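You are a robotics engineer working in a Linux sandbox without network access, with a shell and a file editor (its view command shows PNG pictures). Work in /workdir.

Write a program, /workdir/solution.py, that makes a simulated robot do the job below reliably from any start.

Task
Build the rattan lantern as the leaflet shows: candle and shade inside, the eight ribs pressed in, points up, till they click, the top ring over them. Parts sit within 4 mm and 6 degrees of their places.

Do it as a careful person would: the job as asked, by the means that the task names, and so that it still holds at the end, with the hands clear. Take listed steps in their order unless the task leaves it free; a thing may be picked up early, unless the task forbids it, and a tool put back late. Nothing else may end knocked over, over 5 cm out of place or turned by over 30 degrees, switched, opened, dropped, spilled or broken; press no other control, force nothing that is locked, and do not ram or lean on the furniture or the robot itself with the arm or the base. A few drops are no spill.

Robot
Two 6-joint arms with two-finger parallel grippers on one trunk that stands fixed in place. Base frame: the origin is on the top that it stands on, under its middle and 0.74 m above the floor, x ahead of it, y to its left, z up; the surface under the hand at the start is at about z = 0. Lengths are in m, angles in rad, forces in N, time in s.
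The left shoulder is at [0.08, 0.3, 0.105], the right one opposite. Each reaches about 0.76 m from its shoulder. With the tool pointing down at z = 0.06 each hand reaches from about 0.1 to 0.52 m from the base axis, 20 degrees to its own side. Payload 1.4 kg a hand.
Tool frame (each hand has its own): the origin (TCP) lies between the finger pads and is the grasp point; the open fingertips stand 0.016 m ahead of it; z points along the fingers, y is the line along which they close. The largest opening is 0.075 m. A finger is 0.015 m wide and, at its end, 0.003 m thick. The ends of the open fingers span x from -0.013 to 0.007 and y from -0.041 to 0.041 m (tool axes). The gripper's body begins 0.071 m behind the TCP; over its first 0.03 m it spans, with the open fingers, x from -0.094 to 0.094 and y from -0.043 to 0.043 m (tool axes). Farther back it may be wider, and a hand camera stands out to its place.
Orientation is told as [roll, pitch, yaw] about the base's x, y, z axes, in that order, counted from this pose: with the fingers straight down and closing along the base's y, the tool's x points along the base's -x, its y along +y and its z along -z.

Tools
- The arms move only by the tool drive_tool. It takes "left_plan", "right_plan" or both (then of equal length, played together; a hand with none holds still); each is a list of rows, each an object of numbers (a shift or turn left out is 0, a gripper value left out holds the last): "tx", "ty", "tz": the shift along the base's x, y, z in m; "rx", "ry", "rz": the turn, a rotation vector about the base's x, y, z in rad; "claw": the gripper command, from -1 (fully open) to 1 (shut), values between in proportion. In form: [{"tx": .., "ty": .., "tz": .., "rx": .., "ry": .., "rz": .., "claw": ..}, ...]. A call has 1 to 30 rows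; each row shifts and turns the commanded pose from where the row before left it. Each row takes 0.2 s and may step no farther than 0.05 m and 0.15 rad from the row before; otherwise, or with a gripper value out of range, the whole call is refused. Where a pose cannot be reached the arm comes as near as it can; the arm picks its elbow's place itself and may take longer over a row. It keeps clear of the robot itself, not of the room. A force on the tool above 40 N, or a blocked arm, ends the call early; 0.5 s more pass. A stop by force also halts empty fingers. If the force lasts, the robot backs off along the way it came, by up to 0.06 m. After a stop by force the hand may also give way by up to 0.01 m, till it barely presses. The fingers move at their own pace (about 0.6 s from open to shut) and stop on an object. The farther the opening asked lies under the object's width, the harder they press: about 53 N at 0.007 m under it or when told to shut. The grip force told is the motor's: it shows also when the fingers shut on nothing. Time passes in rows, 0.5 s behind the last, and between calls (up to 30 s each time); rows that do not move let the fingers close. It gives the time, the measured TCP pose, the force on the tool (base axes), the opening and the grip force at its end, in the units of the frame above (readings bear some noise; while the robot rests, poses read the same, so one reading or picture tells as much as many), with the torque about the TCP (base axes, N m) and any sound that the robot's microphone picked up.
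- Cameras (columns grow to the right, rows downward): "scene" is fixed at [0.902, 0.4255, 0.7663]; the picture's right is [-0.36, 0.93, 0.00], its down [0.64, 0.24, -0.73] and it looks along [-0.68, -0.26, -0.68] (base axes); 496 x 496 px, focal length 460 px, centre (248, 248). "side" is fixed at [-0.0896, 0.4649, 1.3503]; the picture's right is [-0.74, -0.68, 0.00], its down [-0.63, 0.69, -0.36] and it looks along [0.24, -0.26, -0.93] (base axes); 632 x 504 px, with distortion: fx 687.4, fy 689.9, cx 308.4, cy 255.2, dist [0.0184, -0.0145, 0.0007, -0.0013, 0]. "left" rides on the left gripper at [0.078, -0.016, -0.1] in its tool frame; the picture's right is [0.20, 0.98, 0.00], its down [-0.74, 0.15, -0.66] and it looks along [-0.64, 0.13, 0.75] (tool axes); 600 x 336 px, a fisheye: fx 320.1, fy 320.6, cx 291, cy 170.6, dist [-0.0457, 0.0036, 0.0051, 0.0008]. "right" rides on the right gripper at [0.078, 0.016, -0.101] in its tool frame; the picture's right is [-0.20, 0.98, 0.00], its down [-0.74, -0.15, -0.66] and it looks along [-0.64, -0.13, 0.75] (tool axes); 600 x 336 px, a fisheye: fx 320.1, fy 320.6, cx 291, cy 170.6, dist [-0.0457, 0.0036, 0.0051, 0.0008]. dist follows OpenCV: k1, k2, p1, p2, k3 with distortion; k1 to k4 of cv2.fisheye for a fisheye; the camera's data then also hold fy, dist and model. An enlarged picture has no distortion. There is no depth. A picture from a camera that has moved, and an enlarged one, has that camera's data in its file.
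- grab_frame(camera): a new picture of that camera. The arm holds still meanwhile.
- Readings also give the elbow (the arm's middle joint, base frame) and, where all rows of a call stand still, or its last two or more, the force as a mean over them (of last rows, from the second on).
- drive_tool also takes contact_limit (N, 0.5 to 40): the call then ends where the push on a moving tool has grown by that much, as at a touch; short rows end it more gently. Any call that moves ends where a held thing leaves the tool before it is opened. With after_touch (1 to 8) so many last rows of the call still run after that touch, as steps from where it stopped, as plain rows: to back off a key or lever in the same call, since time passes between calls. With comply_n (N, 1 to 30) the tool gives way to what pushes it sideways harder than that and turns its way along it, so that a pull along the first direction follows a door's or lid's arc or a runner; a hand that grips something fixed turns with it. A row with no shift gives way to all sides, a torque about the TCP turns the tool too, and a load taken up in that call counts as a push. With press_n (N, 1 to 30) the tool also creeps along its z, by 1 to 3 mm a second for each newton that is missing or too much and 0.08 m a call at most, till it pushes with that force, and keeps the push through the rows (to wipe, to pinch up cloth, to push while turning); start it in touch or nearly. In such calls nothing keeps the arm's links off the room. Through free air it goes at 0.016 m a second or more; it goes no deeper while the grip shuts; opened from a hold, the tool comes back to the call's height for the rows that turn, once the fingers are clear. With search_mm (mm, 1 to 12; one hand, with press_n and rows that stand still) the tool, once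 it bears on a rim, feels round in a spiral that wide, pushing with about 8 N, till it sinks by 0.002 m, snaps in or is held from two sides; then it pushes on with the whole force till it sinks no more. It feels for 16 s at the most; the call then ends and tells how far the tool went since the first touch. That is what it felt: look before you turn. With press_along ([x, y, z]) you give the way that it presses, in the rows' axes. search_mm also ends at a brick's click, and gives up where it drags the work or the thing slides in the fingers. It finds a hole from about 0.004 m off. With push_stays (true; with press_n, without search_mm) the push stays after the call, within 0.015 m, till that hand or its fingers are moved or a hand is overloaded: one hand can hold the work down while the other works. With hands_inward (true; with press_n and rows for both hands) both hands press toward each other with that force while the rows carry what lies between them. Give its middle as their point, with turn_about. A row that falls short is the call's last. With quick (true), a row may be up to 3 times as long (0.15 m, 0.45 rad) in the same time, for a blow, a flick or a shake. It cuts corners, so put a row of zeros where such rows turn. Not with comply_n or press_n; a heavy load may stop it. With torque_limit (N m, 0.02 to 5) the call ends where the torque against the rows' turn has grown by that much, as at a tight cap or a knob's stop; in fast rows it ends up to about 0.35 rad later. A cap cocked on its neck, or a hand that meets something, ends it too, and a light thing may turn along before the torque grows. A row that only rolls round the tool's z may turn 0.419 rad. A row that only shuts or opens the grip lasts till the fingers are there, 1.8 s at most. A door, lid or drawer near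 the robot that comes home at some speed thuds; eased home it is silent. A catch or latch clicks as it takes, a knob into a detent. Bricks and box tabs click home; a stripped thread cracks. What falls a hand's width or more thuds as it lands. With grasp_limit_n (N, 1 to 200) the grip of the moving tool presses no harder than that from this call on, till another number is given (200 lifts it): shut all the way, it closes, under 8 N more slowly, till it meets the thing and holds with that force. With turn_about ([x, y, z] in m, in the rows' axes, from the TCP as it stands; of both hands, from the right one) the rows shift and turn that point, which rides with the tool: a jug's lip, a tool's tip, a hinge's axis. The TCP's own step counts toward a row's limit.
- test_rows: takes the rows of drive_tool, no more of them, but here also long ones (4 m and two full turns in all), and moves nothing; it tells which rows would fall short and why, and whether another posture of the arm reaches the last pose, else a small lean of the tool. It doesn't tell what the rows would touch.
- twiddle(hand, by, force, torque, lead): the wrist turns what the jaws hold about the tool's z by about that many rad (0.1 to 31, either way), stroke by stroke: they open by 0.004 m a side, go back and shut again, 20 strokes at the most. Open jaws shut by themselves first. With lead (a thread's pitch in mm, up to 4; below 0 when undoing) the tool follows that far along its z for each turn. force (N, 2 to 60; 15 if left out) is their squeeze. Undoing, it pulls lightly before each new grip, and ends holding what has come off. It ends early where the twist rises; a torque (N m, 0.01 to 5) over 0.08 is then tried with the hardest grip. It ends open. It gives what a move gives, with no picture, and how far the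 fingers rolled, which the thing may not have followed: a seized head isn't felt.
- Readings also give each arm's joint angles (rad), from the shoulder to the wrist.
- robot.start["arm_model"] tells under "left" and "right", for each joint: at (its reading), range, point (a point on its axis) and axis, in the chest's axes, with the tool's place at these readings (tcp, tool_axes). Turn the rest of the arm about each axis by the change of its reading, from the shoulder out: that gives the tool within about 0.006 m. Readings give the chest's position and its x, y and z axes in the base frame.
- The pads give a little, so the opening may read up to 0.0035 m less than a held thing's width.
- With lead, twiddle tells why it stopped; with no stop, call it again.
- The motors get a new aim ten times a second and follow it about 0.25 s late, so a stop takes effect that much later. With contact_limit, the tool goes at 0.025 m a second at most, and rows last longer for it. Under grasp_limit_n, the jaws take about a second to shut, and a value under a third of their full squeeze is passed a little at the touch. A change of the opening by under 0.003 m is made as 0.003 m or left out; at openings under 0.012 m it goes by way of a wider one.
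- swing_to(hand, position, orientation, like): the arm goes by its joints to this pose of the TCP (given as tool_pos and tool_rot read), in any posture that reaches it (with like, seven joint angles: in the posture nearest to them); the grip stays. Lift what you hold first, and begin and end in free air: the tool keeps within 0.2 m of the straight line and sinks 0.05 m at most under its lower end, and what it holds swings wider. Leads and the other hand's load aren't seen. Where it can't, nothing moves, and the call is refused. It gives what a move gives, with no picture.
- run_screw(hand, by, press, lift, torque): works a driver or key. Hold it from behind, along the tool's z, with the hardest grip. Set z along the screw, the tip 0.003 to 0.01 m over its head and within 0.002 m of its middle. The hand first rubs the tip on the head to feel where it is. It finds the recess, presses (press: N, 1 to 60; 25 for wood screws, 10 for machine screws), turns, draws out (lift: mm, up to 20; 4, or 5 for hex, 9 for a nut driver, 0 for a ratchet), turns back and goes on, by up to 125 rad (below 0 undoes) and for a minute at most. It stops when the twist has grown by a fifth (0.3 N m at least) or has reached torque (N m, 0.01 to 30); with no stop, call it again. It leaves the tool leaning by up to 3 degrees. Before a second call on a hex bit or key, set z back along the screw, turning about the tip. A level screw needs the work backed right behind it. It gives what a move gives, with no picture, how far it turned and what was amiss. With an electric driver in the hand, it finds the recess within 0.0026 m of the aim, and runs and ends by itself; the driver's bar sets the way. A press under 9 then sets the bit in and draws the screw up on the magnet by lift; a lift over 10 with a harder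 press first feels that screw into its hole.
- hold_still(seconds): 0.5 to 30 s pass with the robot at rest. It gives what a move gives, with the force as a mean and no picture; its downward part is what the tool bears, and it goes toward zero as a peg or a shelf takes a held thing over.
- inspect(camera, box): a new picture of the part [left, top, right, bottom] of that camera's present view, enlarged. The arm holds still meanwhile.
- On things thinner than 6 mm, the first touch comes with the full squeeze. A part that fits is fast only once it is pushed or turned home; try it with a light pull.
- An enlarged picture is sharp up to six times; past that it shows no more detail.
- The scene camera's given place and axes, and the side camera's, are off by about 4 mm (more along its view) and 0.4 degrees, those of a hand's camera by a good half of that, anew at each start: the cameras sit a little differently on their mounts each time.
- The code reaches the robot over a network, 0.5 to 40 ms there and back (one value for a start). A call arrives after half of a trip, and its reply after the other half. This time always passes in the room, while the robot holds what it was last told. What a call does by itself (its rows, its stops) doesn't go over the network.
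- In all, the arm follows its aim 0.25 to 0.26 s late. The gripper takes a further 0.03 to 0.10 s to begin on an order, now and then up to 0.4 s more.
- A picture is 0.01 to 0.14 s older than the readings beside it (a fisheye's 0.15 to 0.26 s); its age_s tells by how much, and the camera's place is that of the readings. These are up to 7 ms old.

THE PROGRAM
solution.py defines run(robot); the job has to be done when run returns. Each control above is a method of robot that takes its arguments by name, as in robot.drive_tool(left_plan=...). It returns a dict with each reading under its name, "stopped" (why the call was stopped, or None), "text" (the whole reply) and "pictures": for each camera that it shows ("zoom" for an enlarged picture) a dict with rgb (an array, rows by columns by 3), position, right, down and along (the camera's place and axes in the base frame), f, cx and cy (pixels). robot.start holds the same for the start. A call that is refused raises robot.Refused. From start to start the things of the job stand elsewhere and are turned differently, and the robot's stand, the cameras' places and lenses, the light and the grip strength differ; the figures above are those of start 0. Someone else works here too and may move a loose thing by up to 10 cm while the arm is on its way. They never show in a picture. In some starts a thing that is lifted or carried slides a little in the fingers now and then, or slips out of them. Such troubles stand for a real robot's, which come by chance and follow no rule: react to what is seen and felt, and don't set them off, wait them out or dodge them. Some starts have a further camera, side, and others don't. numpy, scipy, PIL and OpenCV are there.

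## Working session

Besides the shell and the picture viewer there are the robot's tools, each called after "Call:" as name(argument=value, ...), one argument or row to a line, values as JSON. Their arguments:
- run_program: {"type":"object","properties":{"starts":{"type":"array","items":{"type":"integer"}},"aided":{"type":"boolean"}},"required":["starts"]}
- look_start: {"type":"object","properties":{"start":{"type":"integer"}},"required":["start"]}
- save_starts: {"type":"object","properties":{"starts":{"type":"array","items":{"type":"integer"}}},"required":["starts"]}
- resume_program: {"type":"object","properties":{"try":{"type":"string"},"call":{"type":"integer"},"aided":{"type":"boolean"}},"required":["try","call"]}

Start 0 reads:
t: 0.0
left_tool_pos: [0.3992, 0.2979, 0.1089]
left_tool_rot: [-0.002, -0.005, 0.002]
left_force: [-0.5, -1.2, 0.2]
left_torque: [-0.03, 0.02, 0.03]
left_grip_width: 0.0749
left_grip_force: 0.1
left_joint angles: [0.005, 0.428, 0.0, 1.367, 1.34, 1.569, 0.007]
left_elbow: [0.1901, 0.299, 0.3451]
right_tool_pos: [0.4002, -0.298, 0.1301]
right_tool_rot: [0.003, -0.007, -0.002]
right_force: [0.1, -0.7, -0.9]
right_torque: [0.05, -0.01, 0.02]
right_grip_width: 0.0749
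right_grip_force: 0.1
right_joint angles: [0.003, 0.436, 0.0, 1.271, 1.428, 1.567, 0.005]
right_elbow: [0.1909, -0.2999, 0.3439]
chest position: [0.0001, -0.0, 0.1051]
chest axes: [[1.0, 0.0, 0.0], [0.0, 1.0, 0.0], [0.0, 0.0, 1.0]]
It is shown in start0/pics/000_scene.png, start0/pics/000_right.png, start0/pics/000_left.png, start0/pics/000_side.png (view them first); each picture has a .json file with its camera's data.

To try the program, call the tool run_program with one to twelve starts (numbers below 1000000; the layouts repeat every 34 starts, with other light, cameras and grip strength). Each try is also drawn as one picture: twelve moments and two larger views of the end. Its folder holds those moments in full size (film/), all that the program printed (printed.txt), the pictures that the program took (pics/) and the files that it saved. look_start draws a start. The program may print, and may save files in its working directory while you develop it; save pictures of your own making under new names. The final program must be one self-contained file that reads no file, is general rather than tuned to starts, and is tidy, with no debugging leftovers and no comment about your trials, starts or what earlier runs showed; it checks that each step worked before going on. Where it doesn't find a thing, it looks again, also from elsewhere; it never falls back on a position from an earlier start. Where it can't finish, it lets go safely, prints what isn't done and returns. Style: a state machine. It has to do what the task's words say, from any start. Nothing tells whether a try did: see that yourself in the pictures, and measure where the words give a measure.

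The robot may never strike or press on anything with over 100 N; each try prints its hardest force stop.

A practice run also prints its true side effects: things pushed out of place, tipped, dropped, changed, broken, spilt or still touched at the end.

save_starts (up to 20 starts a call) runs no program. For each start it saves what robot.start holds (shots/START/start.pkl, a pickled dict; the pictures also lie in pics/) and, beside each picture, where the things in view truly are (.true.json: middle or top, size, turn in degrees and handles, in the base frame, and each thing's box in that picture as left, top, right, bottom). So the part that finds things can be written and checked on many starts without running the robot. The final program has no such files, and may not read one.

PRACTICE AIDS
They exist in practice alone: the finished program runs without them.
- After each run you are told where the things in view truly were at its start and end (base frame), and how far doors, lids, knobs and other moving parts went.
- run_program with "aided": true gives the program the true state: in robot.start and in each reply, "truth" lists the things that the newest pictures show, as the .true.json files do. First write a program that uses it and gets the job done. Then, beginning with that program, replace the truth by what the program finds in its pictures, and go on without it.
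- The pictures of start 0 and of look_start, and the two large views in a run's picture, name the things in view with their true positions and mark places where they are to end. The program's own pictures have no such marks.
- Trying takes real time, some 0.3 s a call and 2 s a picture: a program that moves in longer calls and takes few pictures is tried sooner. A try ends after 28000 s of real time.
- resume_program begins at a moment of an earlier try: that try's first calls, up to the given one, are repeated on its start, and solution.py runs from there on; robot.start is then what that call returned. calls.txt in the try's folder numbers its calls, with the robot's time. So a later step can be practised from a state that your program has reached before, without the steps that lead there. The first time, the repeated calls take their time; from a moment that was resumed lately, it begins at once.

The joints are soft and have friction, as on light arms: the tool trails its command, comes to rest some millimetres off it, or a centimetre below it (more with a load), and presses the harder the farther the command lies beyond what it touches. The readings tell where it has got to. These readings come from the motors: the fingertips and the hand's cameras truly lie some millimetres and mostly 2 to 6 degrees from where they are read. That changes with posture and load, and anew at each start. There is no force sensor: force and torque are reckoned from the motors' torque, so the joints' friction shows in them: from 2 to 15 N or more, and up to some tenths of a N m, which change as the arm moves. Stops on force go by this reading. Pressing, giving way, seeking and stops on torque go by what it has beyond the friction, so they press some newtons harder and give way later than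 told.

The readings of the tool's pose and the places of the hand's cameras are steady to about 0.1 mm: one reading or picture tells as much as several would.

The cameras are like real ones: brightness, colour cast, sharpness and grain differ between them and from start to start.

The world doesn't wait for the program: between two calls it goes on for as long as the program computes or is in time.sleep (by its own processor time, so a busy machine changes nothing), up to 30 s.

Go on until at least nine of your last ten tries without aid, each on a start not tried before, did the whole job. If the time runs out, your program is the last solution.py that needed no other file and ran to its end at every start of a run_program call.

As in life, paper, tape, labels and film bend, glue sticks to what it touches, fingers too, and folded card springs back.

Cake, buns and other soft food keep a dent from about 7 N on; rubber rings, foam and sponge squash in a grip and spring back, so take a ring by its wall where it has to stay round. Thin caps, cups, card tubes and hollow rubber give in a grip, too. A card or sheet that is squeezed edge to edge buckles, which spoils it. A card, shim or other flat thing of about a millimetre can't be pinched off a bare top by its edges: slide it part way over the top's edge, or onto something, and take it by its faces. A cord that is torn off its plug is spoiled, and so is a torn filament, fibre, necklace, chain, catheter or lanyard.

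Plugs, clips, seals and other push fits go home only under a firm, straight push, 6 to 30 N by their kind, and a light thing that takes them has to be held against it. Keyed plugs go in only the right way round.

```bash
cd /workdir; ls -laR . | head -60; nproc; free -g; python3 -c "import cv2, scipy, numpy; print(cv2.__version__, scipy.__version__, numpy.__version__)"
```

```text
.:
total 16
drwxr-xr-x  4 agent agent 4096 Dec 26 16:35 .
drwxr-xr-x 22 root  root  4096 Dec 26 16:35 ..
drwxr-xr-x  2 agent agent 4096 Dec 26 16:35 pics
drwxr-xr-x  3 agent agent 4096 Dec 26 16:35 start0

./pics:
total 8
drwxr-xr-x 2 agent agent 4096 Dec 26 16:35 .
drwxr-xr-x 4 agent agent 4096 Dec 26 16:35 ..

./start0:
total 12
drwxr-xr-x 3 agent agent 4096 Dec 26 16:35 .
drwxr-xr-x 4 agent agent 4096 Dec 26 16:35 ..
drwxr-xr-x 2 agent agent 4096 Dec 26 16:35 pics

./start0/pics:
total 1432
drwxr-xr-x 2 agent agent   4096 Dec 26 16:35 .
drwxr-xr-x 3 agent agent   4096 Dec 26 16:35 ..
-rw-r--r-- 1 agent agent    274 Jan  1  1970 000_left.json
-rw-r--r-- 1 agent agent 311785 Jan  1  1970 000_left.png
-rw-r--r-- 1 agent agent    276 Jan  1  1970 000_right.json
-rw-r--r-- 1 agent agent 292016 Jan  1  1970 000_right.png
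-rw-r--r-- 1 agent agent    197 Jan  1  1970 000_scene.json
-rw-r--r-- 1 agent agent 373704 Jan  1  1970 000_scene.png
-rw-r--r-- 1 agent agent    279 Jan  1  1970 000_side.json
-rw-r--r-- 1 agent agent 452383 Jan  1  1970 000_side.png
2
               total        used        free      shared  buff/cache   available
Mem:               3           0           3           0           0           3
Swap:              0           0           0
4.12.0 1.16.1 2.3.5
```

View /workdir/start0/pics/000_scene.png

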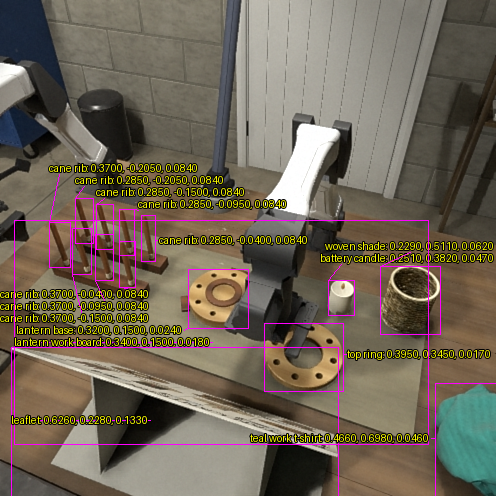

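View /workdir/start0/pics/000_side.png

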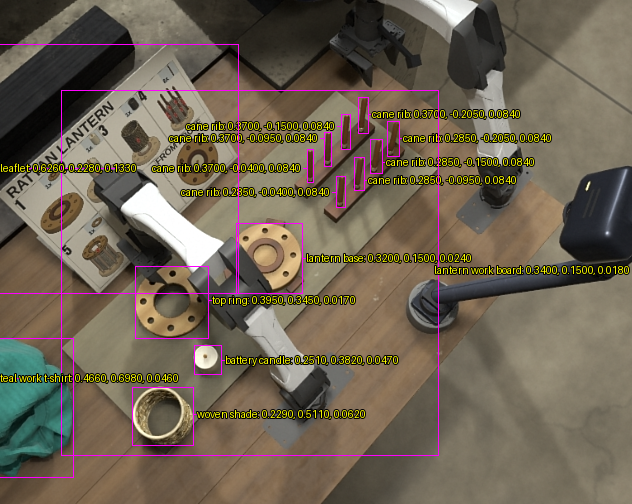

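View /workdir/start0/pics/000_left.png

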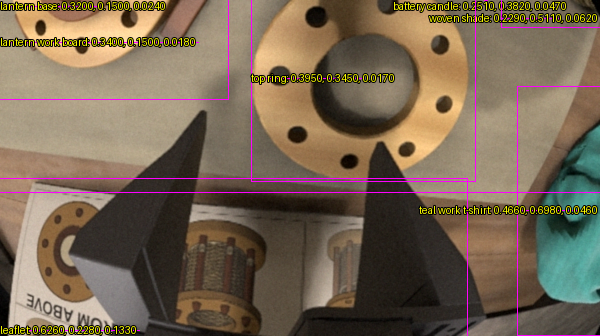

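View /workdir/start0/pics/000_right.png

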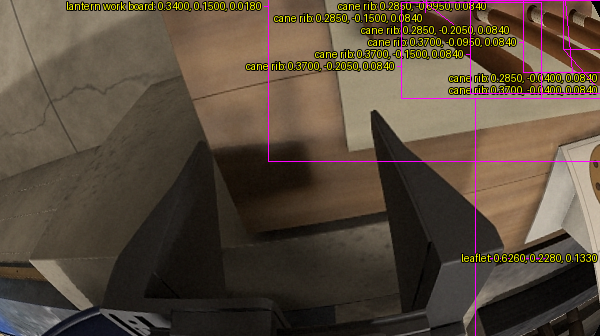

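Call:
save_starts(
  starts=[0,1,2,3,4,5,6,7,8,9,10,11,12,13,14,15,16,17,18,19],
)

```text
shots/0: start.pkl, pics/000_scene.true.json, pics/000_right.true.json, pics/000_left.true.json, pics/000_side.true.json
shots/1: start.pkl, pics/000_scene.true.json, pics/000_right.true.json, pics/000_left.true.json, pics/000_side.true.json
shots/2: start.pkl, pics/000_scene.true.json, pics/000_right.true.json, pics/000_left.true.json, pics/000_side.true.json
shots/3: start.pkl, pics/000_scene.true.json, pics/000_right.true.json, pics/000_left.true.json, pics/000_side.true.json
shots/4: start.pkl, pics/000_scene.true.json, pics/000_right.true.json, pics/000_left.true.json, pics/000_side.true.json
shots/5: start.pkl, pics/000_scene.true.json, pics/000_right.true.json, pics/000_left.true.json, pics/000_side.true.json
shots/6: start.pkl, pics/000_scene.true.json, pics/000_right.true.json, pics/000_left.true.json, pics/000_side.true.json
shots/7: start.pkl, pics/000_scene.true.json, pics/000_right.true.json, pics/000_left.true.json, pics/000_side.true.json
shots/8: start.pkl, pics/000_scene.true.json, pics/000_right.true.json, pics/000_left.true.json, pics/000_side.true.json
shots/9: start.pkl, pics/000_scene.true.json, pics/000_right.true.json, pics/000_left.true.json, pics/000_side.true.json
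shots/10: start.pkl, pics/000_scene.true.json, pics/000_right.true.json, pics/000_left.true.json, pics/000_side.true.json
shots/11: start.pkl, pics/000_scene.true.json, pics/000_right.true.json, pics/000_left.true.json, pics/000_side.true.json
shots/12: start.pkl, pics/000_scene.true.json, pics/000_right.true.json, pics/000_left.true.json, pics/000_side.true.json
shots/13: start.pkl, pics/000_scene.true.json, pics/000_right.true.json, pics/000_left.true.json, pics/000_side.true.json
shots/14: start.pkl, pics/000_scene.true.json, pics/000_right.true.json, pics/000_left.true.json, pics/000_side.true.json
shots/15: start.pkl, pics/000_scene.true.json, pics/000_right.true.json, pics/000_left.true.json, pics/000_side.true.json
shots/16: start.pkl, pics/000_scene.true.json, pics/000_right.true.json, pics/000_left.true.json, pics/000_side.true.json
shots/17: start.pkl, pics/000_scene.true.json, pics/000_right.true.json, pics/000_left.true.json, pics/000_side.true.json
shots/18: start.pkl, pics/000_scene.true.json, pics/000_right.true.json, pics/000_left.true.json, pics/000_side.true.json
shots/19: start.pkl, pics/000_scene.true.json, pics/000_right.true.json, pics/000_left.true.json, pics/000_side.true.json
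```

```bash
cd /workdir; cat start0/pics/*.json; ls -R shots | head -40; which gcc g++ cc; pip list 2>/dev/null
```

```text
{"position": [0.3205, 0.2825, 0.2091], "right": [-0.2042, 0.979, -0.0024], "down": [0.7341, 0.1548, 0.6611], "along": [0.6475, 0.1332, -0.7503], "f": 320.1, "cx": 291.0, "cy": 170.6, "fy": 320.6, "dist": [-0.0457, 0.0036, 0.0051, 0.0008], "model": "fisheye", "age_s": 0.173}{"position": [0.3218, -0.2813, 0.2309], "right": [0.2053, 0.9787, 0.0054], "down": [0.7332, -0.1575, 0.6616], "along": [0.6483, -0.1319, -0.7498], "f": 320.1, "cx": 291.0, "cy": 170.6, "fy": 320.6, "dist": [-0.0457, 0.0036, 0.0051, 0.0008], "model": "fisheye", "age_s": 0.187}{"position": [0.902, 0.4255, 0.7663], "right": [-0.3581, 0.9337, 0.0], "down": [0.6383, 0.2448, -0.7298], "along": [-0.6814, -0.2614, -0.6836], "f": 460.4, "cx": 248.0, "cy": 248.0, "age_s": 0.076}{"position": [-0.0896, 0.4649, 1.3503], "right": [-0.7355, -0.6776, 0.0], "down": [-0.6323, 0.6864, -0.3592], "along": [0.2434, -0.2642, -0.9332], "f": 687.4, "cx": 308.4, "cy": 255.2, "fy": 689.9, "dist": [0.0184, -0.0145, 0.0007, -0.0013, 0], "model": "radial", "age_s": 0.089}shots:
0
1
10
11
12
13
14
15
16
17
18
19
2
3
4
5
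6
7
8
9

shots/0:
pics
start.pkl

shots/0/pics:
000_left.json
000_left.png
000_left.true.json
000_right.json
000_right.png
000_right.true.json
000_scene.json
000_scene.png
000_scene.true.json
000_side.json
000_side.png
000_side.true.json
which: no gcc in (/usr/local/sbin:/usr/local/bin:/usr/sbin:/usr/bin:/sbin:/bin)
which: no g++ in (/usr/local/sbin:/usr/local/bin:/usr/sbin:/usr/bin:/sbin:/bin)
which: no cc in (/usr/local/sbin:/usr/local/bin:/usr/sbin:/usr/bin:/sbin:/bin)
```

Call:
save_starts(
  starts=[20,21,22,23,24,25,26,27,28,29,30,31,32,33],
)

```text
shots/20: start.pkl, pics/000_scene.true.json, pics/000_right.true.json, pics/000_left.true.json, pics/000_side.true.json
shots/21: start.pkl, pics/000_scene.true.json, pics/000_right.true.json, pics/000_left.true.json, pics/000_side.true.json
shots/22: start.pkl, pics/000_scene.true.json, pics/000_right.true.json, pics/000_left.true.json, pics/000_side.true.json
shots/23: start.pkl, pics/000_scene.true.json, pics/000_right.true.json, pics/000_left.true.json, pics/000_side.true.json
shots/24: start.pkl, pics/000_scene.true.json, pics/000_right.true.json, pics/000_left.true.json, pics/000_side.true.json
shots/25: start.pkl, pics/000_scene.true.json, pics/000_right.true.json, pics/000_left.true.json, pics/000_side.true.json
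shots/26: start.pkl, pics/000_scene.true.json, pics/000_right.true.json, pics/000_left.true.json, pics/000_side.true.json
shots/27: start.pkl, pics/000_scene.true.json, pics/000_right.true.json, pics/000_left.true.json, pics/000_side.true.json
shots/28: start.pkl, pics/000_scene.true.json, pics/000_right.true.json, pics/000_left.true.json, pics/000_side.true.json
shots/29: start.pkl, pics/000_scene.true.json, pics/000_right.true.json, pics/000_left.true.json, pics/000_side.true.json
shots/30: start.pkl, pics/000_scene.true.json, pics/000_right.true.json, pics/000_left.true.json, pics/000_side.true.json
shots/31: start.pkl, pics/000_scene.true.json, pics/000_right.true.json, pics/000_left.true.json, pics/000_side.true.json
shots/32: start.pkl, pics/000_scene.true.json, pics/000_right.true.json, pics/000_left.true.json, pics/000_side.true.json
shots/33: start.pkl, pics/000_scene.true.json, pics/000_right.true.json, pics/000_left.true.json, pics/000_side.true.json
```

```bash
cd /workdir; mkdir -p dev v; cat > dev/ov.py <<'E'
import json,pickle,numpy as np,cv2
ims=[]
for s in range(34):
    st=pickle.load(open(f'shots/{s}/start.pkl','rb'))
    T={}
    for c in ['scene','side','left','right']:
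        try: t=json.load(open(f'shots/{s}/pics/000_{c}.true.json'))
        except: continue
        for th in t['things']:
            T[(th['name'],tuple(th['centre']))]=th
    print('---',s,list(st['pictures']), 'scene',st['pictures']['scene']['position'],st['pictures']['scene']['f'],st['pictures']['scene']['rgb'].shape,st['pictures']['left']['rgb'].shape, st['left_tool_pos'],st['right_tool_pos'],st['chest position'])
    ribs=[k[1][:2] for k in T if k[0]=='cane rib']
    for k,th in T.items():
        if k[0]!='cane rib': print('   ',k,th.get('size'),th.get('yaw'))
    print('    ribs',ribs,[th['size'] for k,th in T.items() if k[0]=='cane rib'][:1])
    ims.append(cv2.resize(st['pictures']['scene']['rgb'],(400,400)))
while len(ims)%12: ims.append(np.zeros_like(ims[0]))
for j in range(3):
    cv2.imwrite(f'v/ov{j}.png',np.vstack([np.hstack(ims[j*12+i*4:j*12+i*4+4]) for i in range(3)])[...,::-1])
E
python3 dev/ov.py > v/ov.txt; head -c 14000 v/ov.txt
```

```text
--- 0 ['scene', 'right', 'left', 'side'] scene [0.902  0.4255 0.7663] 460.4 (496, 496, 3) (336, 600, 3) [0.3992, 0.2979, 0.1089] [0.4002, -0.298, 0.1301] [0.0001, -0.0, 0.1051]
    ('battery candle', (0.251, 0.382, 0.047)) [0.046, 0.046, 0.075] -117.0
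    ('woven shade', (0.229, 0.511, 0.062)) [0.092, 0.092, 0.105] 80.0
    ('top ring', (0.395, 0.345, 0.017)) [0.147, 0.147, 0.016] -90.0
    ('lantern base', (0.32, 0.15, 0.024)) [0.148, 0.148, 0.029] -90.0
    ('lantern work board', (0.34, 0.15, 0.018)) [0.82, 0.3, 0.035] -90.0
    ('leaflet', (0.626, 0.228, 0.133)) [0.42, 0.193, 0.265] -88.0
    ('teal work t-shirt', (0.466, 0.698, 0.046)) None None
    ribs [(0.285, -0.04), (0.285, -0.095), (0.285, -0.15), (0.285, -0.205), (0.37, -0.04), (0.37, -0.095), (0.37, -0.15), (0.37, -0.205)] [[0.012, 0.012, 0.149]]
--- 1 ['scene', 'right', 'left', 'side'] scene [1.144  0.3323 1.0277] 634.9 (496, 496, 3) (336, 600, 3) [0.3984, 0.2979, 0.1336] [0.3982, -0.2977, 0.1306] [-0.0001, -0.0001, 0.1051]
    ('battery candle', (0.138, 0.184, 0.022)) [0.046, 0.046, 0.075] -89.0
    ('woven shade', (0.244, 0.495, 0.062)) [0.092, 0.092, 0.105] 10.0
    ('top ring', (0.395, 0.345, 0.017)) [0.147, 0.147, 0.016] -90.0
    ('lantern base', (0.32, 0.15, 0.024)) [0.148, 0.148, 0.029] -90.0
    ('lantern work board', (0.34, 0.15, 0.018)) [0.82, 0.3, 0.035] -90.0
    ('leaflet', (0.595, 0.138, 0.133)) [0.42, 0.193, 0.265] -90.0
    ('teal work t-shirt', (0.466, 0.698, 0.046)) None None
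    ribs [(0.285, -0.04), (0.285, -0.095), (0.285, -0.15), (0.285, -0.205), (0.37, -0.04), (0.37, -0.095), (0.37, -0.15), (0.37, -0.205)] [[0.012, 0.012, 0.149]]
--- 2 ['scene', 'right', 'left', 'side'] scene [0.3457 0.6949 0.8712] 462.6 (496, 496, 3) (336, 600, 3) [0.3988, 0.298, 0.1306] [0.3996, -0.2981, 0.1304] [-0.0, -0.0001, 0.1049]
    ('battery candle', (0.202, 0.429, 0.047)) [0.046, 0.046, 0.075] 134.0
    ('woven shade', (0.31, 0.485, 0.062)) [0.092, 0.092, 0.105] -90.0
    ('top ring', (0.395, 0.345, 0.017)) [0.147, 0.147, 0.016] -90.0
    ('lantern base', (0.32, 0.15, 0.024)) [0.148, 0.148, 0.029] -90.0
    ('lantern work board', (0.34, 0.15, 0.018)) [0.82, 0.3, 0.035] -90.0
    ('leaflet', (0.631, 0.22, 0.133)) [0.42, 0.193, 0.265] -91.0
    ('teal work t-shirt', (0.466, 0.698, 0.046)) None None
    ribs [(0.285, -0.04), (0.285, -0.095), (0.285, -0.15), (0.285, -0.205), (0.37, -0.04), (0.37, -0.095), (0.37, -0.15), (0.37, -0.205)] [[0.012, 0.012, 0.149]]
--- 3 ['scene', 'right', 'left', 'side'] scene [-0.4737  0.9903  1.4818] 681.4 (496, 496, 3) (336, 600, 3) [0.3988, 0.2978, 0.1317] [0.3977, -0.2977, 0.1308] [-0.0, 0.0001, 0.1051]
    ('battery candle', (0.262, 0.383, 0.047)) [0.046, 0.046, 0.075] 55.0
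    ('woven shade', (0.28, 0.586, 0.058)) [0.092, 0.092, 0.105] 90.0
    ('top ring', (0.395, 0.345, 0.017)) [0.147, 0.147, 0.016] -90.0
    ('lantern base', (0.32, 0.15, 0.024)) [0.148, 0.148, 0.029] -90.0
    ('lantern work board', (0.34, 0.15, 0.018)) [0.82, 0.3, 0.035] -90.0
    ('leaflet', (0.599, 0.068, 0.133)) [0.42, 0.193, 0.265] -90.0
    ('teal work t-shirt', (0.466, 0.698, 0.046)) None None
    ribs [(0.285, -0.04), (0.285, -0.095), (0.285, -0.15), (0.285, -0.205), (0.37, -0.04), (0.37, -0.095), (0.37, -0.15), (0.37, -0.205)] [[0.012, 0.012, 0.149]]
--- 4 ['scene', 'right', 'left', 'side'] scene [-0.2553  0.9064  1.0451] 671.5 (496, 496, 3) (336, 600, 3) [0.3978, 0.2979, 0.1314] [0.3979, -0.2979, 0.1309] [0.0001, -0.0, 0.105]
    ('battery candle', (0.223, 0.351, 0.047)) [0.046, 0.046, 0.075] 127.0
    ('woven shade', (0.23, 0.499, 0.062)) [0.092, 0.092, 0.105] 135.0
    ('top ring', (0.395, 0.345, 0.017)) [0.147, 0.147, 0.016] -90.0
    ('lantern base', (0.32, 0.15, 0.024)) [0.148, 0.148, 0.029] -90.0
    ('leaflet', (0.626, 0.242, 0.133)) [0.42, 0.193, 0.265] -86.0
    ('lantern work board', (0.34, 0.15, 0.018)) [0.82, 0.3, 0.035] -90.0
    ('teal work t-shirt', (0.466, 0.698, 0.046)) None None
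    ribs [(0.285, -0.04), (0.285, -0.095), (0.285, -0.15), (0.285, -0.205), (0.37, -0.04), (0.37, -0.095), (0.37, -0.15), (0.37, -0.205)] [[0.012, 0.012, 0.149]]
--- 5 ['scene', 'right', 'left', 'side'] scene [1.2367 0.5699 0.7964] 655.5 (496, 496, 3) (336, 600, 3) [0.3988, 0.2975, 0.1305] [0.3997, -0.2979, 0.1302] [0.0001, 0.0001, 0.1049]
    ('battery candle', (0.212, 0.418, 0.047)) [0.046, 0.046, 0.075] -60.0
    ('woven shade', (0.31, 0.485, 0.062)) [0.092, 0.092, 0.105] -90.0
    ('top ring', (0.395, 0.345, 0.017)) [0.147, 0.147, 0.016] -90.0
    ('lantern base', (0.32, 0.15, 0.024)) [0.148, 0.148, 0.029] -90.0
    ('lantern work board', (0.34, 0.15, 0.018)) [0.82, 0.3, 0.035] -90.0
    ('leaflet', (0.627, 0.208, 0.133)) [0.42, 0.193, 0.265] -91.0
    ('teal work t-shirt', (0.466, 0.698, 0.046)) None None
    ribs [(0.285, -0.04), (0.285, -0.095), (0.285, -0.15), (0.285, -0.205), (0.37, -0.04), (0.37, -0.095), (0.37, -0.15), (0.37, -0.205)] [[0.012, 0.012, 0.149]]
--- 6 ['scene', 'right', 'left', 'side'] scene [-0.7722  1.409   1.5423] 681.4 (496, 496, 3) (336, 600, 3) [0.3996, 0.2975, 0.1153] [0.398, -0.2982, 0.1307] [0.0001, 0.0, 0.1051]
    ('battery candle', (0.268, 0.343, 0.047)) [0.046, 0.046, 0.075] -38.0
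    ('woven shade', (0.31, 0.485, 0.062)) [0.092, 0.092, 0.105] -90.0
    ('top ring', (0.395, 0.345, 0.017)) [0.147, 0.147, 0.016] -90.0
    ('lantern base', (0.32, 0.15, 0.024)) [0.148, 0.148, 0.029] -90.0
    ('leaflet', (0.611, 0.228, 0.133)) [0.42, 0.193, 0.265] -87.0
    ('lantern work board', (0.34, 0.15, 0.018)) [0.82, 0.3, 0.035] -90.0
    ('teal work t-shirt', (0.466, 0.698, 0.046)) None None
    ribs [(0.285, -0.04), (0.285, -0.095), (0.285, -0.15), (0.285, -0.205), (0.37, -0.04), (0.37, -0.095), (0.37, -0.15), (0.37, -0.205)] [[0.012, 0.012, 0.149]]
--- 7 ['scene', 'right', 'left', 'side'] scene [-0.0928  0.023   0.6314] 208.5 (496, 496, 3) (336, 600, 3) [0.3981, 0.2975, 0.1359] [0.3985, -0.298, 0.1309] [0.0001, 0.0001, 0.105]
    ('battery candle', (0.275, 0.301, 0.047)) [0.046, 0.046, 0.075] -179.0
    ('woven shade', (0.248, 0.534, 0.062)) [0.092, 0.092, 0.105] 172.0
    ('top ring', (0.395, 0.345, 0.017)) [0.147, 0.147, 0.016] -90.0
    ('lantern base', (0.32, 0.15, 0.024)) [0.148, 0.148, 0.029] -90.0
    ('lantern work board', (0.34, 0.15, 0.018)) [0.82, 0.3, 0.035] -90.0
    ('leaflet', (0.617, 0.166, 0.133)) [0.42, 0.193, 0.265] -93.0
    ('teal work t-shirt', (0.466, 0.698, 0.046)) None None
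    ribs [(0.285, -0.04), (0.285, -0.095), (0.285, -0.15), (0.285, -0.205), (0.37, -0.04), (0.37, -0.095), (0.37, -0.15), (0.37, -0.205)] [[0.012, 0.012, 0.149]]
--- 8 ['scene', 'right', 'left', 'side'] scene [1.2653 0.1001 0.8936] 642.5 (496, 496, 3) (336, 600, 3) [0.3992, 0.2981, 0.1157] [0.3987, -0.2981, 0.1308] [0.0, 0.0, 0.105]
    ('battery candle', (0.133, 0.441, 0.022)) [0.046, 0.046, 0.075] 89.0
    ('woven shade', (0.31, 0.485, 0.062)) [0.092, 0.092, 0.105] -90.0
    ('top ring', (0.368, 0.326, 0.017)) [0.147, 0.147, 0.016] 171.0
    ('lantern base', (0.32, 0.15, 0.024)) [0.148, 0.148, 0.029] -90.0
    ('lantern work board', (0.34, 0.15, 0.018)) [0.82, 0.3, 0.035] -90.0
    ('leaflet', (0.613, 0.094, 0.133)) [0.42, 0.193, 0.265] -92.0
    ('teal work t-shirt', (0.466, 0.698, 0.046)) None None
    ribs [(0.285, -0.04), (0.285, -0.095), (0.285, -0.15), (0.285, -0.205), (0.37, -0.04), (0.37, -0.095), (0.37, -0.15), (0.37, -0.205)] [[0.012, 0.012, 0.149]]
--- 9 ['scene', 'right', 'left', 'side'] scene [1.2714 0.1752 0.9018] 627.3 (496, 496, 3) (336, 600, 3) [0.3997, 0.2979, 0.1159] [0.3993, -0.2984, 0.1307] [-0.0, -0.0, 0.105]
    ('battery candle', (0.196, 0.243, 0.047)) [0.046, 0.046, 0.075] 158.0
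    ('woven shade', (0.304, 0.5, 0.062)) [0.092, 0.092, 0.105] 165.0
    ('top ring', (0.395, 0.345, 0.017)) [0.147, 0.147, 0.016] -90.0
    ('lantern base', (0.32, 0.15, 0.024)) [0.148, 0.148, 0.029] -90.0
    ('lantern work board', (0.34, 0.15, 0.018)) [0.82, 0.3, 0.035] -90.0
    ('leaflet', (0.602, 0.188, 0.133)) [0.42, 0.193, 0.265] -90.0
    ('teal work t-shirt', (0.466, 0.698, 0.046)) None None
    ribs [(0.285, -0.04), (0.285, -0.095), (0.285, -0.15), (0.285, -0.205), (0.37, -0.04), (0.37, -0.095), (0.37, -0.15), (0.37, -0.205)] [[0.012, 0.012, 0.149]]
--- 10 ['scene', 'right', 'left', 'side'] scene [0.9863 0.4074 0.6323] 451.8 (496, 496, 3) (336, 600, 3) [0.3968, 0.2974, 0.1312] [0.3996, -0.2985, 0.1307] [0.0001, 0.0, 0.1051]
    ('battery candle', (0.364, 0.501, 0.047)) [0.046, 0.046, 0.075] 145.0
    ('woven shade', (0.215, 0.464, 0.062)) [0.092, 0.092, 0.105] -81.0
    ('top ring', (0.393, 0.373, 0.017)) [0.147, 0.147, 0.016] 86.0
    ('lantern base', (0.32, 0.15, 0.024)) [0.148, 0.148, 0.029] -90.0
    ('leaflet', (0.605, 0.198, 0.133)) [0.42, 0.193, 0.265] -89.0
    ('lantern work board', (0.34, 0.15, 0.018)) [0.82, 0.3, 0.035] -90.0
    ('teal work t-shirt', (0.466, 0.698, 0.046)) None None
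    ribs [(0.285, -0.04), (0.285, -0.095), (0.285, -0.15), (0.285, -0.205), (0.37, -0.04), (0.37, -0.095), (0.37, -0.15), (0.37, -0.205)] [[0.012, 0.012, 0.149]]
--- 11 ['scene', 'right', 'left', 'side'] scene [-0.4871  1.1393  1.2829] 681.4 (496, 496, 3) (336, 600, 3) [0.397, 0.2978, 0.1324] [0.3971, -0.2979, 0.1314] [-0.0002, -0.0001, 0.105]
    ('battery candle', (0.241, 0.377, 0.047)) [0.046, 0.046, 0.075] 46.0
    ('woven shade', (0.255, 0.509, 0.062)) [0.092, 0.092, 0.105] 78.0
    ('top ring', (0.395, 0.345, 0.017)) [0.147, 0.147, 0.016] -90.0
    ('lantern base', (0.32, 0.15, 0.024)) [0.148, 0.148, 0.029] -90.0
    ('leaflet', (0.607, 0.208, 0.133)) [0.42, 0.193, 0.265] -93.0
    ('lantern work board', (0.34, 0.15, 0.018)) [0.82, 0.3, 0.035] -90.0
    ('teal work t-shirt', (0.466, 0.698, 0.046)) None None
    ribs [(0.285, -0.04), (0.285, -0.095), (0.285, -0.15), (0.285, -0.205), (0.37, -0.04), (0.37, -0.095), (0.37, -0.15), (0.37, -0.205)] [[0.012, 0.012, 0.149]]
--- 12 ['scene', 'right', 'left', 'side'] scene [-0.3612  0.4256  0.6245] 409.5 (496, 496, 3) (336, 600, 3) [0.3978, 0.2979, 0.1323] [0.1593, -0.5383, 0.1309] [-0.0, -0.0, 0.105]
    ('battery candle', (0.159, -0.01, 0.038)) [0.046, 0.046, 0.075] 82.0
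    ('woven shade', (0.21, 0.191, 0.062)) [0.092, 0.092, 0.105] -20.0
    ('top ring', (0.365, 0.117, 0.017)) [0.147, 0.147, 0.016] -97.0
    ('teal work t-shirt', (0.466, 0.398, 0.046)) None None
    ('lantern work board', (0.34, -0.15, 0.018)) [0.82, 0.3, 0.035] -90.0
    ('lantern base', (0.32, -0.15, 0.024)) [0.148, 0.148, 0.029] -90.0
    ribs [(0.285, -0.34), (0.285, -0.395), (0.285, -0.45), (0.285, -0.505), (0.37, -0.34), (0.37, -0.395), (0.37, -0.45), (0.37, -0.505)] [[0.012, 0.012, 0.149]]
--- 13 ['scene', 'right', 'left', 'side'] scene [1.1671 0.7191 1.4768] 681.4 (496, 496, 3) (336, 600, 3) [0.3988, 0.2974, 0.1313] [0.3978, -0.2983, 0.1304] [-0.0001, 0.0, 0.1049]
    ('battery candle', (0.266, 0.292, 0.047)) [0.046, 0.046, 0.075] 61.0
    ('woven shade', (0.253, 0.538, 0.062)) [0.092, 0.092, 0.105] 14.0
    ('top ring', (0.395, 0.345, 0.017)) [0.147, 0.147, 0.016] -90.0
    ('lantern base', (0.32, 0.15, 0.024)) [0.148, 0.148, 0.029] -90.0
    ('lantern work board', (0.34, 0.15, 0.018)) [0.82, 0.3, 0.035] -90.0
    ('leaflet', (0.614, 0.178, 0.133)) [0.42, 0.193, 0.265] -91.0
    ('teal work t-shirt', (0.466, 0.698, 0.046)) None None
    ribs [(0.285, -0.04), (0.285, -0.095), (0.285, -0.15), (0.285, -0.205), (0.37, -0.04), (0.37, -0.095), (0.37, -0.15), (0.37, -0.205)] [[0.012, 0.012, 0.149]]
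--- 14 ['scene', 'right', 'left', 'side'] scene [-0.2477 -0.2754  0.8054] 503.0 (496, 496, 3) (336, 600, 3) [0.3977, 0.2978, 0.1321] [0.3972, -0.2981, 0.1314] [-0.0001, 0.0001, 0.1049]
    ('battery candle', (0.272, 0.273, 0.047)) [0.046, 0.046, 0.075] 35.0
    ('woven shade', (0.261, 0.514, 0.062)) [0.092, 0.092, 0.105] -21.0
    ('top ring', (0.395, 0.345, 0.017)) [0.147, 0.147, 0.016] -90.0
    ('lantern base', (0.32, 0.15, 0.024)) [0.148, 0.148, 0.029] -90.0
    ('lantern work board', (0.34, 0.15, 0.018)) [0.82, 0.3, 0.035] -90.0
    ('leaflet', (0.616, 0.12, 0.133)) [0.42, 0.193, 0.265] -95.0
    ('teal work t-shirt', (0.466, 0.698, 0.046)) None None
    ribs [(0.285, -0.04), (0.285, -0.095), (0.285, -0.15), (0.285, -0.205), (0.37, -0.04), (0.37, -0.095), (0.37, -0.15), (0.37, -0.205)] [[0.012, 0.012, 0.149]]
--- 15 ['scene', 'right', 'left', 'side'] scene [1.4273 0.1586 1.3243] 681.4 (496, 496, 3) (336, 600, 3) [0.3985, 0.298, 0.1256] [0.3993, -0.2981, 0.1305] [0.0, 0.0, 0.1051]
    ('battery candle', (0.16, 0.252, 0.038)) [0.046, 0.046, 0.075] 25.0
    ('woven shade', (0.222, 0.476, 0.062)) [0.092, 0.092, 0.105] -24.0
    ('top ring', (0.395, 0.345, 0.017)) [0.147, 0.147, 0.016] -90.0
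    ('lantern base', (0.32, 0.15, 0.024)) [0.148, 0.148, 0.029] -90.0
    ('lantern work board', (0.34, 0.15, 0.018)) [0.82, 0.3, 0.035] -90.0
    ('leaflet', (0.607, 0.093, 0.133)) [0.42, 0.193, 0.265] -88.0
    ('teal work t-shirt', (0.466, 0.698, 0.046)) None None
    ('small brown carton left bottom flap', (0.145, 0.385, -0.212)) None None
    ribs [(0.285, -0.04), (0.285, -0.095), (0.285, -0.15), (0.285, -0.205), (0.37, -0.04), (0.37, -0.095), (0.37, -0.15), (0.37, -0.205)] [[0.012, 0.012, 0.149]]
--- 16 ['scene', 'right', 'left', 'side'] scene [-0.2168  0.8162  0.627 ] 535.4 (496, 496, 3) (336, 600, 3) [0.3986, 0.2976, 0.1313] [0.3976, -0.298, 0.1311] [0.0002, 0.0, 0.1051]
    ('battery candle', (0.199, 0.408, 0.047)) [0.046, 0.046, 0.075] -151.0
    ('woven shade', (0.309, 0.513, 0.062)) [0.092, 0.092, 0.105] 165.0
    ('top ring', (0.349, 0.341, 0.017)) [0.147, 0.147, 0.016] 4.0
    ('lantern base', (0.32, 0.15, 0.024)) [0.148, 0.148, 0.029] -90.0
    ('lantern work board', (0.34, 0.15, 0.018)) [0.82, 0.3, 0.035] -90.0
    ('leaflet', (0.599, 0.147, 0.133)) [0.42, 0.193, 0.265] -89.0
    ('teal work t-shirt', (0.466, 0.698, 0.046)) None None
    ribs [(0.285, -0.04), (0.285, -0.095), (0.285, -0.15), (0.285, -0.205), (0.37, -0.04), (0.37, -0.095), (0.37, -0.15), (0.37, -0.205)] [[0.012, 0.012, 0.149]]
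--- 17 ['scene', 'right', 'left', 
```

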